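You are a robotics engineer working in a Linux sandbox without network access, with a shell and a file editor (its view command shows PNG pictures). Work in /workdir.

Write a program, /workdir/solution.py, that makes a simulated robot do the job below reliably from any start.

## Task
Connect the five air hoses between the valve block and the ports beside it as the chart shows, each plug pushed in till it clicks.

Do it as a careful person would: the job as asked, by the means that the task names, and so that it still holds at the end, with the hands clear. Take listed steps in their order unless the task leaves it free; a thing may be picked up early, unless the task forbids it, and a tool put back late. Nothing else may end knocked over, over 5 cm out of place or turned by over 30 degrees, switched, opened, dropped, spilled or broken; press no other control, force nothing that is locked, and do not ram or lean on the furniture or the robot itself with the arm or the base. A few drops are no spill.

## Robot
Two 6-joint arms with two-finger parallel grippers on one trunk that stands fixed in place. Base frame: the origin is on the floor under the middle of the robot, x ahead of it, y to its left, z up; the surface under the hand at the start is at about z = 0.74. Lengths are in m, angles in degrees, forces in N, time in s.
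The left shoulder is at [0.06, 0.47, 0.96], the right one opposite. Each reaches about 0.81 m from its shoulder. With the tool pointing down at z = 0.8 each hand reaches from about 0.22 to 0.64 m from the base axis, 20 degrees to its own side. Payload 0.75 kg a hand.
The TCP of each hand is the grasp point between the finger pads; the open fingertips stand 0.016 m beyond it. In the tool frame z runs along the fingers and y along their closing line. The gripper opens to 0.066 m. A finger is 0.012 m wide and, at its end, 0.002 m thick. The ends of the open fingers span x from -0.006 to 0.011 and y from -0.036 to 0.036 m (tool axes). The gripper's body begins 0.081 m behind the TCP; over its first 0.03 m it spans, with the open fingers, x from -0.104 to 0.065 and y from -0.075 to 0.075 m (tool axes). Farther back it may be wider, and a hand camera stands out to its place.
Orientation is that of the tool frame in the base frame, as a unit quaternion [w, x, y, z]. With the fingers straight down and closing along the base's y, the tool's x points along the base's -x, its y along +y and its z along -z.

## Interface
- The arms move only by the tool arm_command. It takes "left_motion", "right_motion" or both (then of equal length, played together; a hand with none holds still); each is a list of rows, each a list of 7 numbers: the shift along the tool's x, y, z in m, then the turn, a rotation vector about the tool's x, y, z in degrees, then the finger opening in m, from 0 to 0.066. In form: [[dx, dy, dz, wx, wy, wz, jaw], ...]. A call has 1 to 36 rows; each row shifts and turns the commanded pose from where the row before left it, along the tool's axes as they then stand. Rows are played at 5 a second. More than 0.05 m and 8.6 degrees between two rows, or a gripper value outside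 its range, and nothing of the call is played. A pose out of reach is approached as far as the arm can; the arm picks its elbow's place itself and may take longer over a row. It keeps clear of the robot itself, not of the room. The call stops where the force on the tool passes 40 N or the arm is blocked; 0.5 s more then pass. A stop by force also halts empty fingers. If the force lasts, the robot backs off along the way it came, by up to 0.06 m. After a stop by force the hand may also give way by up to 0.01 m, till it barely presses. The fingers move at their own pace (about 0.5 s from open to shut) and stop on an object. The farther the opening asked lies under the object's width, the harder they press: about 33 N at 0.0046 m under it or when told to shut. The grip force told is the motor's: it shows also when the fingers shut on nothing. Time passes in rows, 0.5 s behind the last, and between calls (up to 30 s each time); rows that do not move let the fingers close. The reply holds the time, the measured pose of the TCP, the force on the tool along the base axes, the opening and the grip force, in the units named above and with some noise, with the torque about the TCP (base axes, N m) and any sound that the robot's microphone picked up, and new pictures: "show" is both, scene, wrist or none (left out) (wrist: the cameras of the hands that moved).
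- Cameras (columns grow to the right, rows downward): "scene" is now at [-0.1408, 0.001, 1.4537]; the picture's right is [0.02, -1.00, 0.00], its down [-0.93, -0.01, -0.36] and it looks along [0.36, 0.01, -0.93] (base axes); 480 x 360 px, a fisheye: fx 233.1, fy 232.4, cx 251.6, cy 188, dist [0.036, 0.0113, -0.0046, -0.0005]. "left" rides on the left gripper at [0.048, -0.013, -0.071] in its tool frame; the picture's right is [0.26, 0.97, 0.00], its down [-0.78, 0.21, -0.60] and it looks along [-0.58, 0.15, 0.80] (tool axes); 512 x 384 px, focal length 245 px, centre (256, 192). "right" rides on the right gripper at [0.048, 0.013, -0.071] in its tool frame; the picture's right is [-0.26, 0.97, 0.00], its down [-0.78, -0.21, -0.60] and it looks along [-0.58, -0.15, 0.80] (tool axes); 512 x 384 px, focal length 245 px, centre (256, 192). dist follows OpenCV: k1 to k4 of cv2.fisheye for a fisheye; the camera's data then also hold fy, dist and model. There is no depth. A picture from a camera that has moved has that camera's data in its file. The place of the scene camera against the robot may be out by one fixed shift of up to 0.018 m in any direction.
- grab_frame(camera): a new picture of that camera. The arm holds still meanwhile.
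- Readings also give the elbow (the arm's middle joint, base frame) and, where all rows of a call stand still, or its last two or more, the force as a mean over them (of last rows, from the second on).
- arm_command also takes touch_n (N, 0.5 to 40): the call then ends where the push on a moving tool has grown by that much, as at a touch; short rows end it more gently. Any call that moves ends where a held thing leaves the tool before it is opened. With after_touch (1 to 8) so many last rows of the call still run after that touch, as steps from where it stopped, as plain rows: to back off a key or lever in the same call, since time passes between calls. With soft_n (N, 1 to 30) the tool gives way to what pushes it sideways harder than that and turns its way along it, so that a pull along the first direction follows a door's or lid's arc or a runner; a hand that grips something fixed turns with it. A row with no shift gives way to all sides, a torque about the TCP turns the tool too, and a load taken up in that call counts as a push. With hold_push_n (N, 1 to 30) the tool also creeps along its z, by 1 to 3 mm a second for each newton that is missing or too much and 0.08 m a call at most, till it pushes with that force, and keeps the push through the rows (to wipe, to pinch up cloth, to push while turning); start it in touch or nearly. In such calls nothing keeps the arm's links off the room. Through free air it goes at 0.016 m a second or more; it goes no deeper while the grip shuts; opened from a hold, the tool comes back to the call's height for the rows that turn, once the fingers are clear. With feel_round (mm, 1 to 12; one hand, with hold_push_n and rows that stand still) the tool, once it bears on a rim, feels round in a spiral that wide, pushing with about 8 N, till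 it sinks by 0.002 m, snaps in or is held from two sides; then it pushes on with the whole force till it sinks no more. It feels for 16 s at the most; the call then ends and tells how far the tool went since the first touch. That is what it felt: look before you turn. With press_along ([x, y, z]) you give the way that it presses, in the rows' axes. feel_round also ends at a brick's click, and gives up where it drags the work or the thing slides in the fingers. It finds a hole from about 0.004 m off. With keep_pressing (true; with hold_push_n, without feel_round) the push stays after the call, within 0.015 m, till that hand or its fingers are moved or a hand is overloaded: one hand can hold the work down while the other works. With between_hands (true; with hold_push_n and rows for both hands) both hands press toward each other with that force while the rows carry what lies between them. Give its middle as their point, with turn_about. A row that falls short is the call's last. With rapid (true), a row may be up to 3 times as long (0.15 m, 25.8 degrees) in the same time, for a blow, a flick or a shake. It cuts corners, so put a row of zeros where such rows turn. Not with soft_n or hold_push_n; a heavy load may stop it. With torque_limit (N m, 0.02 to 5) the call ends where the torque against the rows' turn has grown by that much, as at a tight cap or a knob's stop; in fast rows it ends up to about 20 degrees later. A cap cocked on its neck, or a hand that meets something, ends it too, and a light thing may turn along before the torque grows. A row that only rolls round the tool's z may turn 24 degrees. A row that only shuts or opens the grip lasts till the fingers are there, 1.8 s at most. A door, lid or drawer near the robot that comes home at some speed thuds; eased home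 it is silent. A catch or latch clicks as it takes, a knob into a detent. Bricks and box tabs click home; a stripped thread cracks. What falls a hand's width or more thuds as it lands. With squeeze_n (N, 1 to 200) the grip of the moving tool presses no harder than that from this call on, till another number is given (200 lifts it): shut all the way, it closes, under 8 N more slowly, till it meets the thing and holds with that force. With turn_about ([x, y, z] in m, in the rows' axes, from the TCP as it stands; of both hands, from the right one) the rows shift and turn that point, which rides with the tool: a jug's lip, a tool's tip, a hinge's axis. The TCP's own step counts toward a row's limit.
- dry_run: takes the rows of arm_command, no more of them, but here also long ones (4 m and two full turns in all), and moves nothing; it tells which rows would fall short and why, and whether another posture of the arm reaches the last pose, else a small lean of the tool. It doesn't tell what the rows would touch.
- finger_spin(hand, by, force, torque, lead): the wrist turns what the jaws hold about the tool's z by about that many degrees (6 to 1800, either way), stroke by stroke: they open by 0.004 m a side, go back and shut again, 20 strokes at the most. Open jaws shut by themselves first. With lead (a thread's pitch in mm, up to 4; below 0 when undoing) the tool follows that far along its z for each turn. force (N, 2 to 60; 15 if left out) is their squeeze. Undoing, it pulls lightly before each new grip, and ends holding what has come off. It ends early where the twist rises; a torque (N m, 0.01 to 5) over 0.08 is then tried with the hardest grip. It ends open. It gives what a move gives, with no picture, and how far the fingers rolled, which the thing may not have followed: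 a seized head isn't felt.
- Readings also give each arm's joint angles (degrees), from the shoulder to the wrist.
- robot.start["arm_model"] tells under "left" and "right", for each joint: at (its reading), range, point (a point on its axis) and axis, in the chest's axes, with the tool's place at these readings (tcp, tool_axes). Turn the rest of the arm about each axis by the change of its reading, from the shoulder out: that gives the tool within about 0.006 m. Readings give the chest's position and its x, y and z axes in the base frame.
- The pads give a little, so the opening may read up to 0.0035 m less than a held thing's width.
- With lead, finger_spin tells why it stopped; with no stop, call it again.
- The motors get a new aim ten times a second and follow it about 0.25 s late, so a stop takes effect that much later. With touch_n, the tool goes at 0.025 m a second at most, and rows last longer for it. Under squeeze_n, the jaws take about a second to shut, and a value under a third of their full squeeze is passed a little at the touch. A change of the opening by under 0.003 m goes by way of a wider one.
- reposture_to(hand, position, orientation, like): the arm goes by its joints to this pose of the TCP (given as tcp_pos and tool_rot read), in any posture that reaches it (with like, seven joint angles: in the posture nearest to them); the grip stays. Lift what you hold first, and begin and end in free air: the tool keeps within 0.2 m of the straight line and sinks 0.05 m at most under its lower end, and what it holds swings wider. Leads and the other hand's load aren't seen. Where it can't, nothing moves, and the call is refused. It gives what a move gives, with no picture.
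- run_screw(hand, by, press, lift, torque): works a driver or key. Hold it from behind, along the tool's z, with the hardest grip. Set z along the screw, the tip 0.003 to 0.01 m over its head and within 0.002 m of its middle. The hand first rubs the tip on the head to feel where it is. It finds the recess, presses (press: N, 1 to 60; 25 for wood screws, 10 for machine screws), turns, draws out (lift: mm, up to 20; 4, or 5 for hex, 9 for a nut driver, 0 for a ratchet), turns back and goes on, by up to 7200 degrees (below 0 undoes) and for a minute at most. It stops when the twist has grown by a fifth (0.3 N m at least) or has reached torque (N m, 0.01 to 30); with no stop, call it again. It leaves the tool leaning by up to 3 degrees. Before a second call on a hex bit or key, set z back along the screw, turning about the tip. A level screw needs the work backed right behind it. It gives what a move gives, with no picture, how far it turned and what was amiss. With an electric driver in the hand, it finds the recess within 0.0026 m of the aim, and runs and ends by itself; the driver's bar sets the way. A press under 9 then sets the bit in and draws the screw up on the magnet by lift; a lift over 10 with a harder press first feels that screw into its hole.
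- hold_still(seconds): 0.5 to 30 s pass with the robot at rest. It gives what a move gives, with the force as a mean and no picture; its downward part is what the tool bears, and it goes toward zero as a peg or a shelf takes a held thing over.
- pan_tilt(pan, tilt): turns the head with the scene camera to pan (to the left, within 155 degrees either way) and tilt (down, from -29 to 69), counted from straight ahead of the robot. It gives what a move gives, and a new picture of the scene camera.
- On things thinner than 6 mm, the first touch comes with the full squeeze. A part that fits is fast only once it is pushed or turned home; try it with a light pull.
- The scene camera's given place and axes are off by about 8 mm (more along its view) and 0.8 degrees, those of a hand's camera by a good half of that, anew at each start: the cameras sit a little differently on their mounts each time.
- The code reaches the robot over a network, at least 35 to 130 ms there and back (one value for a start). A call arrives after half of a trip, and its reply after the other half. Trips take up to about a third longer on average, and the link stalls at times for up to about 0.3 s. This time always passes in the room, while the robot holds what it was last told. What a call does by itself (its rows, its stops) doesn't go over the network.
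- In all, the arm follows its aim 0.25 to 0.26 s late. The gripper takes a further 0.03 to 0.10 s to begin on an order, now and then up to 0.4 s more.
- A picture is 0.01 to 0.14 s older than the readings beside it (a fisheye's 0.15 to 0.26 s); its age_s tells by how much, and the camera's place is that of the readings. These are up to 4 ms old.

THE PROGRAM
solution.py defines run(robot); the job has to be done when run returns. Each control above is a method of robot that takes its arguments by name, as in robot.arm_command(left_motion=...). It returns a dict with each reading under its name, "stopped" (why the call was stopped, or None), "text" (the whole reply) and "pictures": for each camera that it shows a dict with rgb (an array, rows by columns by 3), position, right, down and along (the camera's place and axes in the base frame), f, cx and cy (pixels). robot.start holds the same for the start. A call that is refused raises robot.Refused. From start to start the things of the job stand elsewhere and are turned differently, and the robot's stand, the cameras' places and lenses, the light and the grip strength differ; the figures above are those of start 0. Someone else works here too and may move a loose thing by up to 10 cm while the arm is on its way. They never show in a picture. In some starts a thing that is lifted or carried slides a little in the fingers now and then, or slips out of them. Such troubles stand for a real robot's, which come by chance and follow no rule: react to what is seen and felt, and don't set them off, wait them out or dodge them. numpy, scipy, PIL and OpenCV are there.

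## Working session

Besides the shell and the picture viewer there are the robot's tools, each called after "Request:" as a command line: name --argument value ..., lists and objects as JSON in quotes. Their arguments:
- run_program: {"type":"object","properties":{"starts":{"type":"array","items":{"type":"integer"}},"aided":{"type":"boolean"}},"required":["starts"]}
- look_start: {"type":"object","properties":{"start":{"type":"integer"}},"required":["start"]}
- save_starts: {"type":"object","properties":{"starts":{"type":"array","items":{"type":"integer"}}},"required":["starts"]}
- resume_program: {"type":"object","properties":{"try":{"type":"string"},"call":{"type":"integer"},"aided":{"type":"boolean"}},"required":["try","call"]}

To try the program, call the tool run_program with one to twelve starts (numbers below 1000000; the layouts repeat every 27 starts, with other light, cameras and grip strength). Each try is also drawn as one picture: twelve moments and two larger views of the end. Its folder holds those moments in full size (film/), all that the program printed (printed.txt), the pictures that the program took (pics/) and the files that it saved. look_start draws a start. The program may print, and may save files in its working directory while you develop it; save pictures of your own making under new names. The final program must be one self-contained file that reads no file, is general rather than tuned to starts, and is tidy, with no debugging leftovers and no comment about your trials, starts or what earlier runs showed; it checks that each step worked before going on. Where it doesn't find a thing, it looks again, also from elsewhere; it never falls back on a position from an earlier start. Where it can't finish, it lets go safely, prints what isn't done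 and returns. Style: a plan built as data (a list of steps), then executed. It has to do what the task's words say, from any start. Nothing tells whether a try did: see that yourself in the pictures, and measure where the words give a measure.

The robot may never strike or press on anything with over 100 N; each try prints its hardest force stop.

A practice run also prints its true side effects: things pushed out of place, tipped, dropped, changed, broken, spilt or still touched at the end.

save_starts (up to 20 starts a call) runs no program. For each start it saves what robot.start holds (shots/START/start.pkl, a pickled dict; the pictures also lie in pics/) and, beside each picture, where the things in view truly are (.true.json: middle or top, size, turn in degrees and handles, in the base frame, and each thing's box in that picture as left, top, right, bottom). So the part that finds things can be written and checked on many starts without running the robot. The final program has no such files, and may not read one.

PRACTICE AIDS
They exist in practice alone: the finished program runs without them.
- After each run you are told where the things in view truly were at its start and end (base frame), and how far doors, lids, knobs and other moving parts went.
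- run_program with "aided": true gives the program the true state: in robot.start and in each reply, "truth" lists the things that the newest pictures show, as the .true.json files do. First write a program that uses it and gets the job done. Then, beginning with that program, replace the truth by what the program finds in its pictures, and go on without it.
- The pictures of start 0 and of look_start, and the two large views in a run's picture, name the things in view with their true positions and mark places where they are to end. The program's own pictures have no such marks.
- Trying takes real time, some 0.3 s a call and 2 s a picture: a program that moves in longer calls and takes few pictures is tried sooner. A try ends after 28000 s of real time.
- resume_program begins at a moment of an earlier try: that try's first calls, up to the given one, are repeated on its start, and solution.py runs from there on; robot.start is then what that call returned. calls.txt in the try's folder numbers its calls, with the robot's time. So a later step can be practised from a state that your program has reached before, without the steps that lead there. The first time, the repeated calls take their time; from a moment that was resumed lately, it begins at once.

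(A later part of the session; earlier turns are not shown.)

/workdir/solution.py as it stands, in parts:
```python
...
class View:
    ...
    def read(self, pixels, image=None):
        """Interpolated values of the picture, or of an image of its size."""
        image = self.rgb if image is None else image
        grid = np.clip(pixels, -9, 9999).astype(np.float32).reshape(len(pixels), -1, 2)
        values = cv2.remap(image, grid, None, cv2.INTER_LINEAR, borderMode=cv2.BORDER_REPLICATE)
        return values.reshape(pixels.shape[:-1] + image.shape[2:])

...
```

View /workdir/v/a.png

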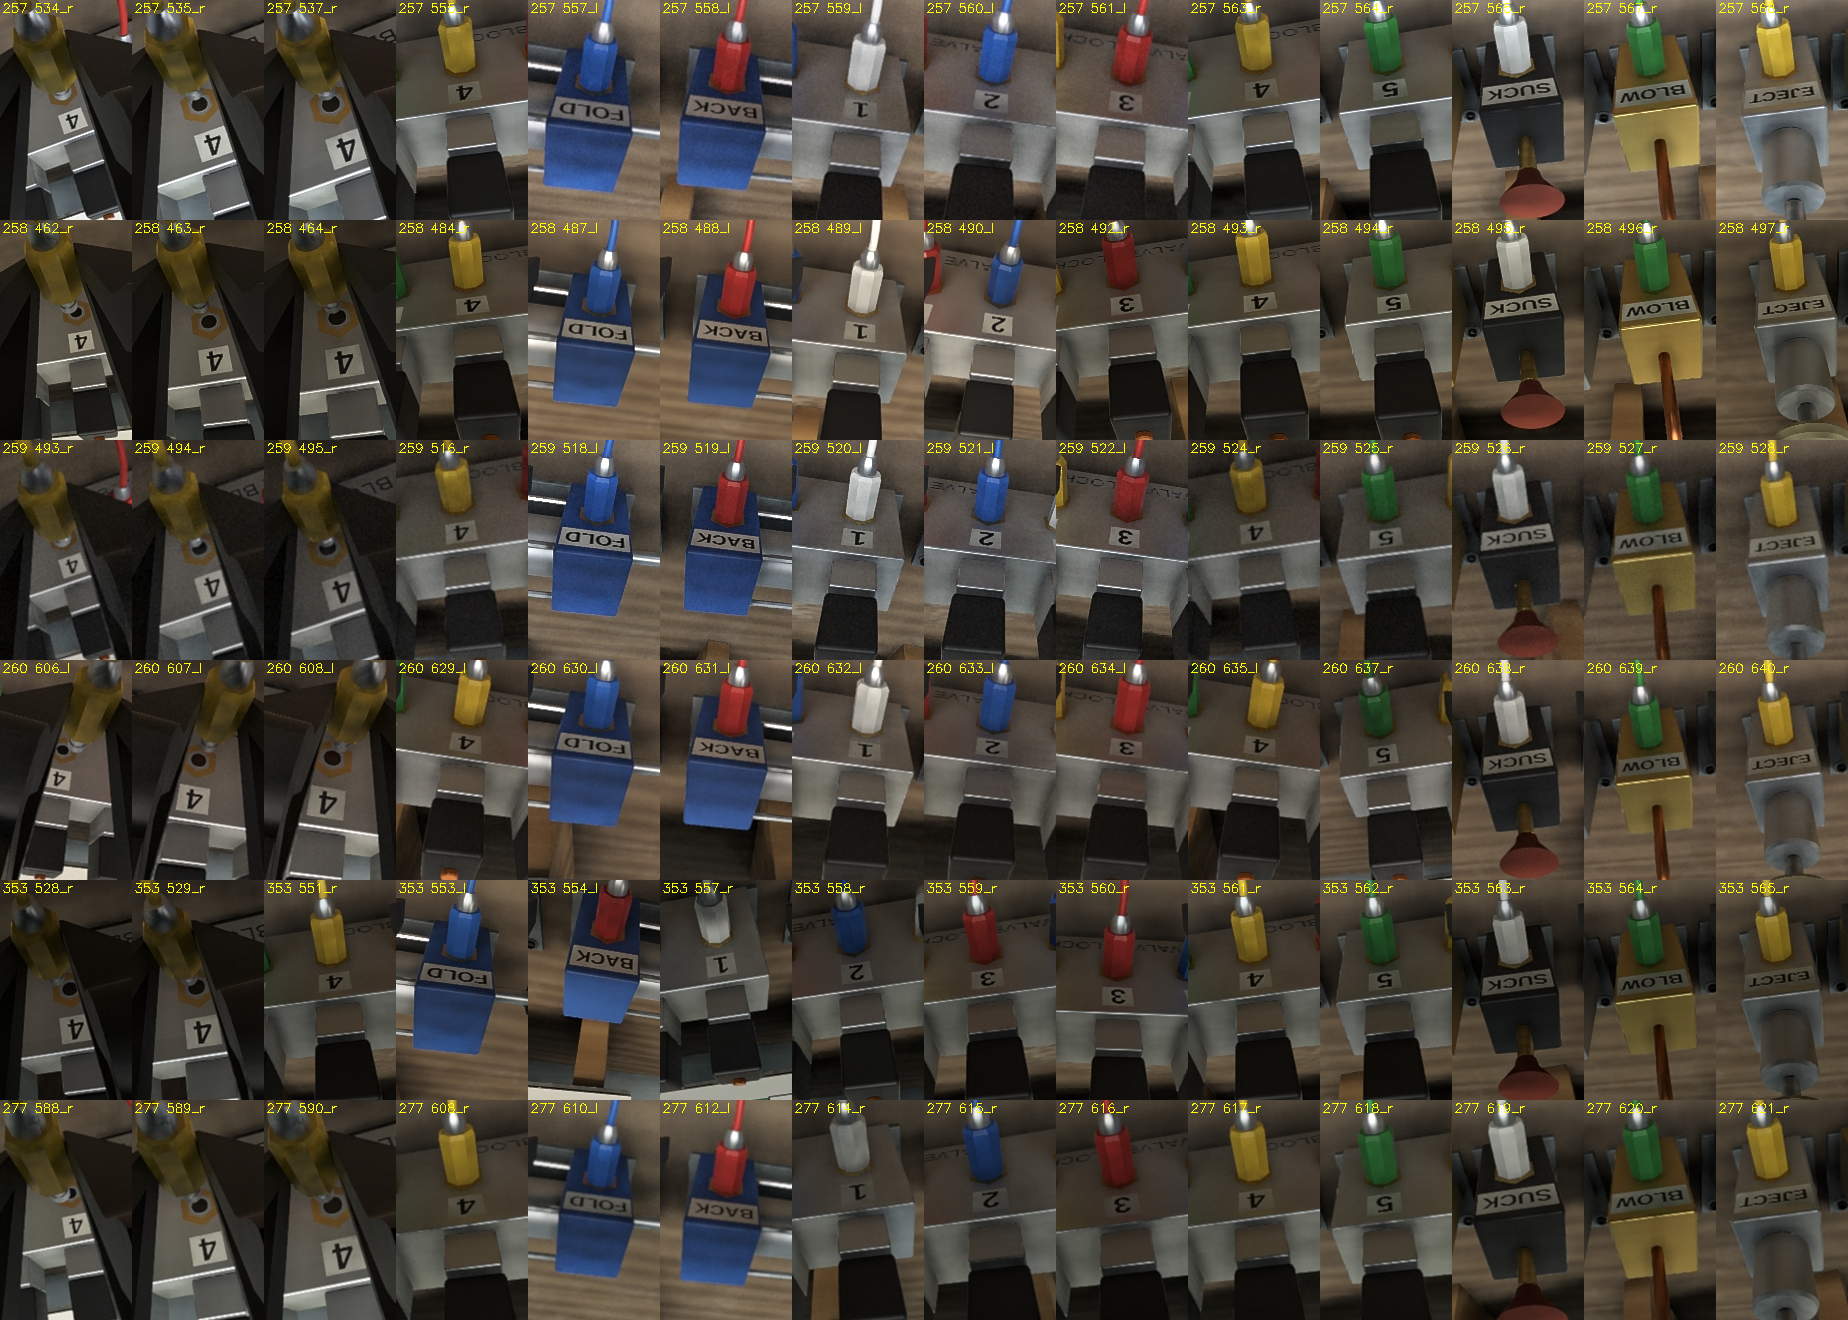

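View /workdir/v/b.png

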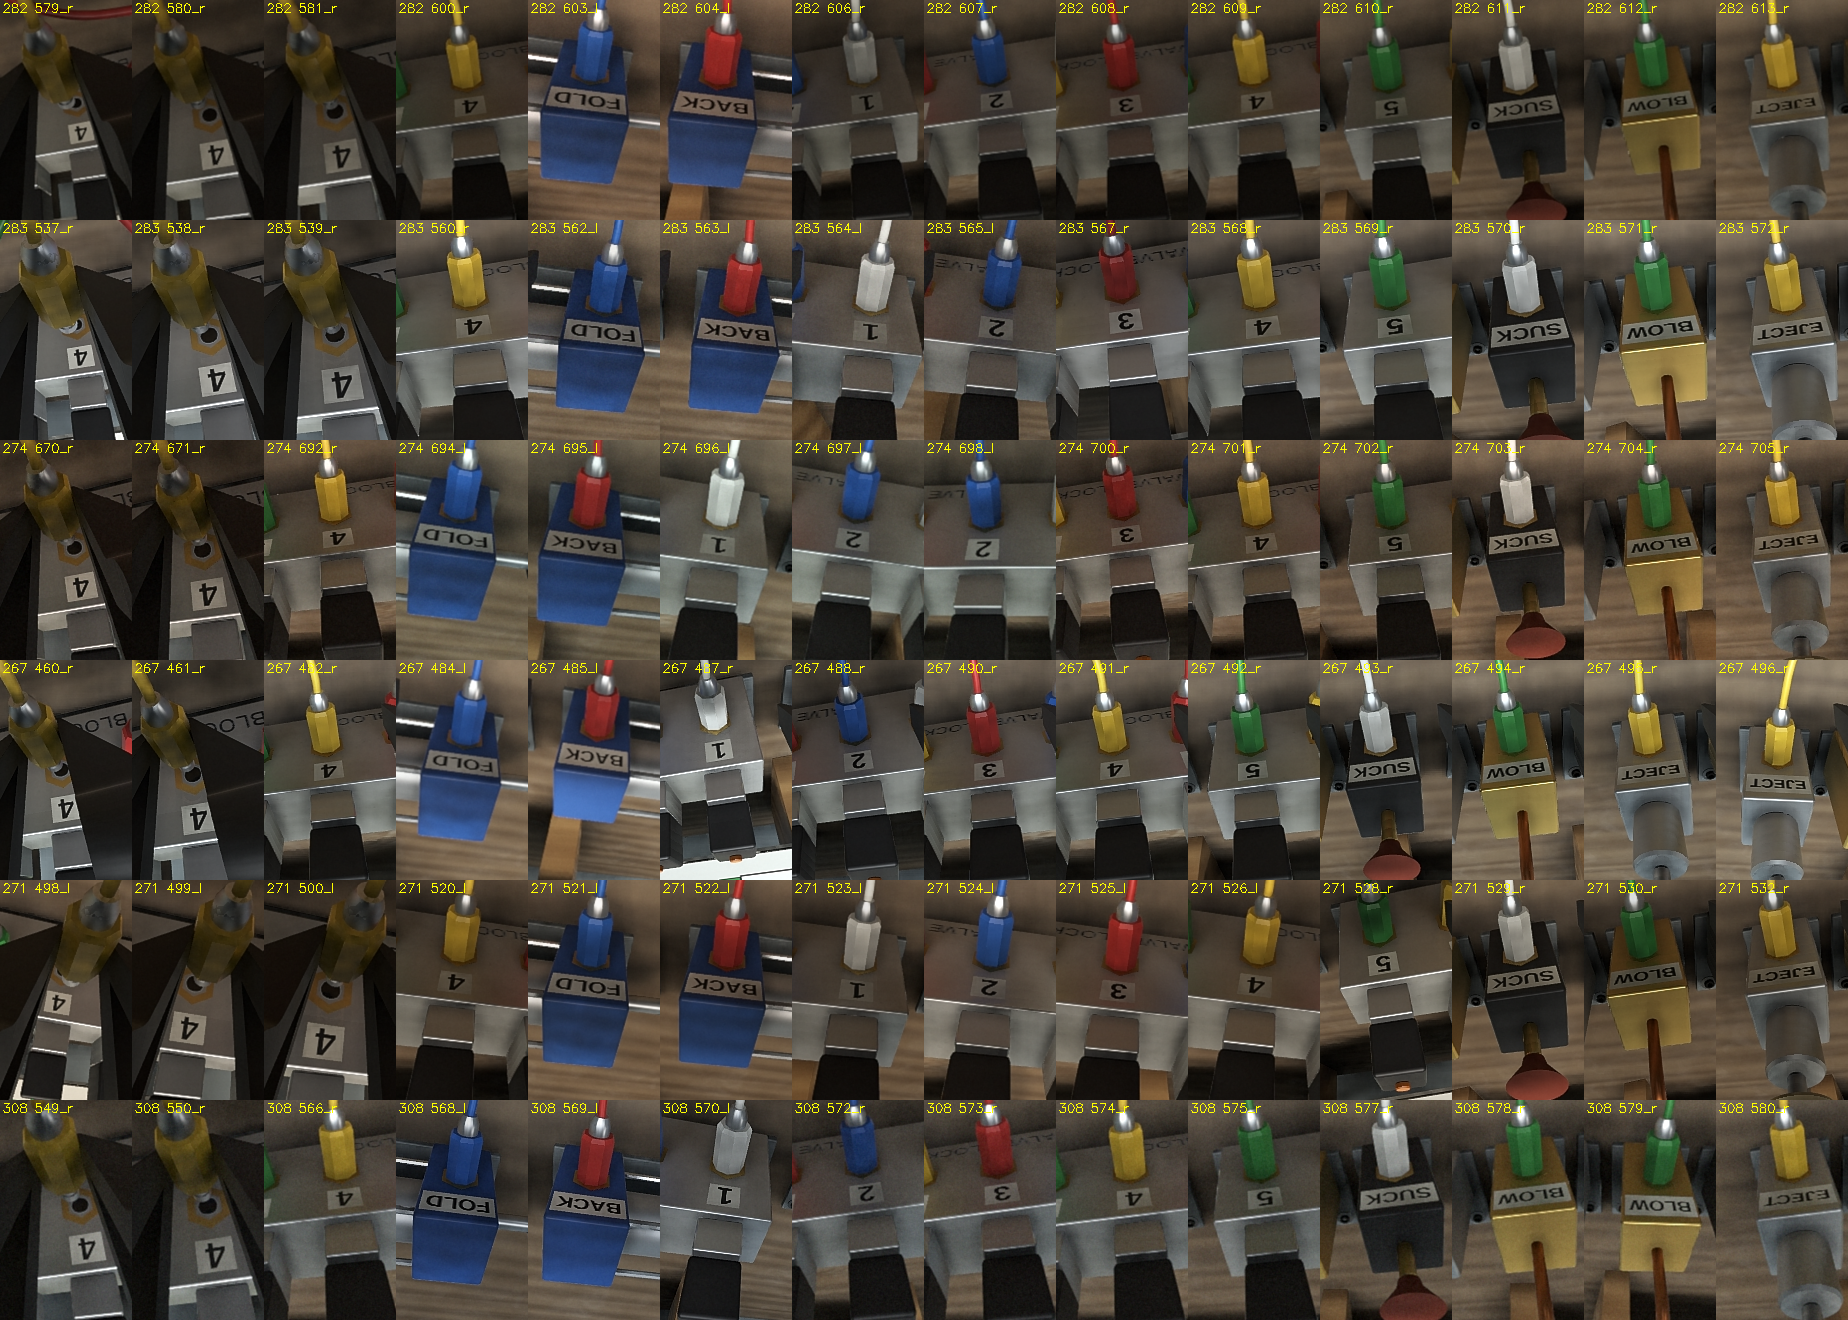

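```bash
cd /workdir && python -c "import ast;ast.parse(open('solution.py').read());print('parses')" && wc -l solution.py && sed -n 1,25p solution.py && grep -n -i "chart" solution.py | head -30; grep -n -E "open\(|imread|imwrite|pickle|truth" solution.py; for d in runs/041_* runs/042_*; do echo "$d: $(tail -n 1 $d/printed.txt)"; done
```

```text
parses
1884 solution.py
"""Connects five air hoses between the valve block and the ports beside it."""
from contextlib import suppress
from functools import cache
from itertools import product

import cv2
import numpy as np
from PIL import Image, ImageDraw, ImageFont
from scipy import ndimage as ndi
from scipy.optimize import least_squares, linear_sum_assignment
from scipy.spatial.transform import Rotation

X, Y, Z = np.eye(3)
TABLE = 0.74


# ---------------------------------------------------------------- geometry

def unit(v):
    v = np.asarray(v, float)
    return v / (np.linalg.norm(v, axis=-1, keepdims=True) + 1e-12)


def turn(vector):
    """Rotation matrix of a rotation vector in degrees."""
633:# ---------------------------------------------------------------- the chart
637:CHART_HEIGHT, CHART_TILT, CHART_HALF = 0.231, 30, (0.21, 0.15)
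646:def chart_outline(view, pose):
652:    edges += ring_edges(face_rectangle(0, CHART_HALF[0], -CHART_HALF[1], CHART_HALF[1]), ANY)
656:def find_chart(view, panel):
657:    """The chart behind the row of ports, found by its vivid bars on pale paper; or None."""
666:        pose = panel * Pose([0.22, 0, CHART_HEIGHT - PORT_HEIGHT], turn(Z * yaw) @ turn(Y * CHART_TILT))
674:    return fit_outline(view, chart_outline, pose, [0.015, 0.015, 0.015, 2, 2, 5], reaches=(6, 4, 3, 2))[0]
686:def likeness(view, chart, z, column):
691:    pixels = view.project(chart(np.dstack([0 * up, middle + left, z + up])))
699:def chart_readings(view, chart):
701:    pixels = view.project(chart([[[0, y, z] for y in np.arange(-0.07, 0.07, 0.005)] for z in [*BAR_Z, *BAR_Z - 0.014]]))
708:    return np.array([colours] + [[likeness(view, chart, z, column) for z in LINE_Z] for column in COLUMNS])
1041:CHART_STATIONS = [(x, y + aside, height)
1165:    def read_chart(self):
1168:        for station in CHART_STATIONS:
1170:            chart = find_chart(view, self.panel)
1171:            readings = chart_readings(view, chart) if chart else np.zeros_like(sums)
1178:            raise Stuck("the chart could not be read")
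1859:               ("read_chart", (), True), ("gather", (), False)]
1863:    """Connects the chart's lines from left to right and checks them; later rounds make good what is amiss."""
runs/041_start234: green hose: joins 5 and BLOW
runs/041_start246: green hose: joins 5 and BLOW
runs/041_start247: green hose: joins 5 and BLOW
runs/041_start248: green hose: joins 5 and BLOW
runs/041_start249: green hose: joins 5 and BLOW
runs/041_start250: green hose: joins 5 and BLOW
runs/041_start251: green hose: joins 5 and BLOW
runs/041_start252: green hose: joins 5 and BLOW
runs/041_start253: green hose: joins 5 and BLOW
runs/041_start255: green hose: joins 5 and BLOW
runs/041_start256: green hose: joins 5 and BLOW
runs/041_start261: green hose: joins 5 and BLOW
runs/042_start257: green hose: joins 5 and BLOW
runs/042_start258: green hose: joins 5 and BLOW
runs/042_start259: green hose: joins 5 and BLOW
runs/042_start260: green hose: joins 5 and BLOW
runs/042_start267: green hose: joins 5 and BLOW
runs/042_start271: green hose: joins 5 and BLOW
runs/042_start274: green hose: joins 5 and BLOW
runs/042_start277: green hose: joins 5 and BLOW
runs/042_start282: green hose: joins 5 and BLOW
runs/042_start283: green hose: joins 5 and BLOW
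runs/042_start308: green hose: joins 5 and BLOW
runs/042_start353: green hose: joins 5 and BLOW
```

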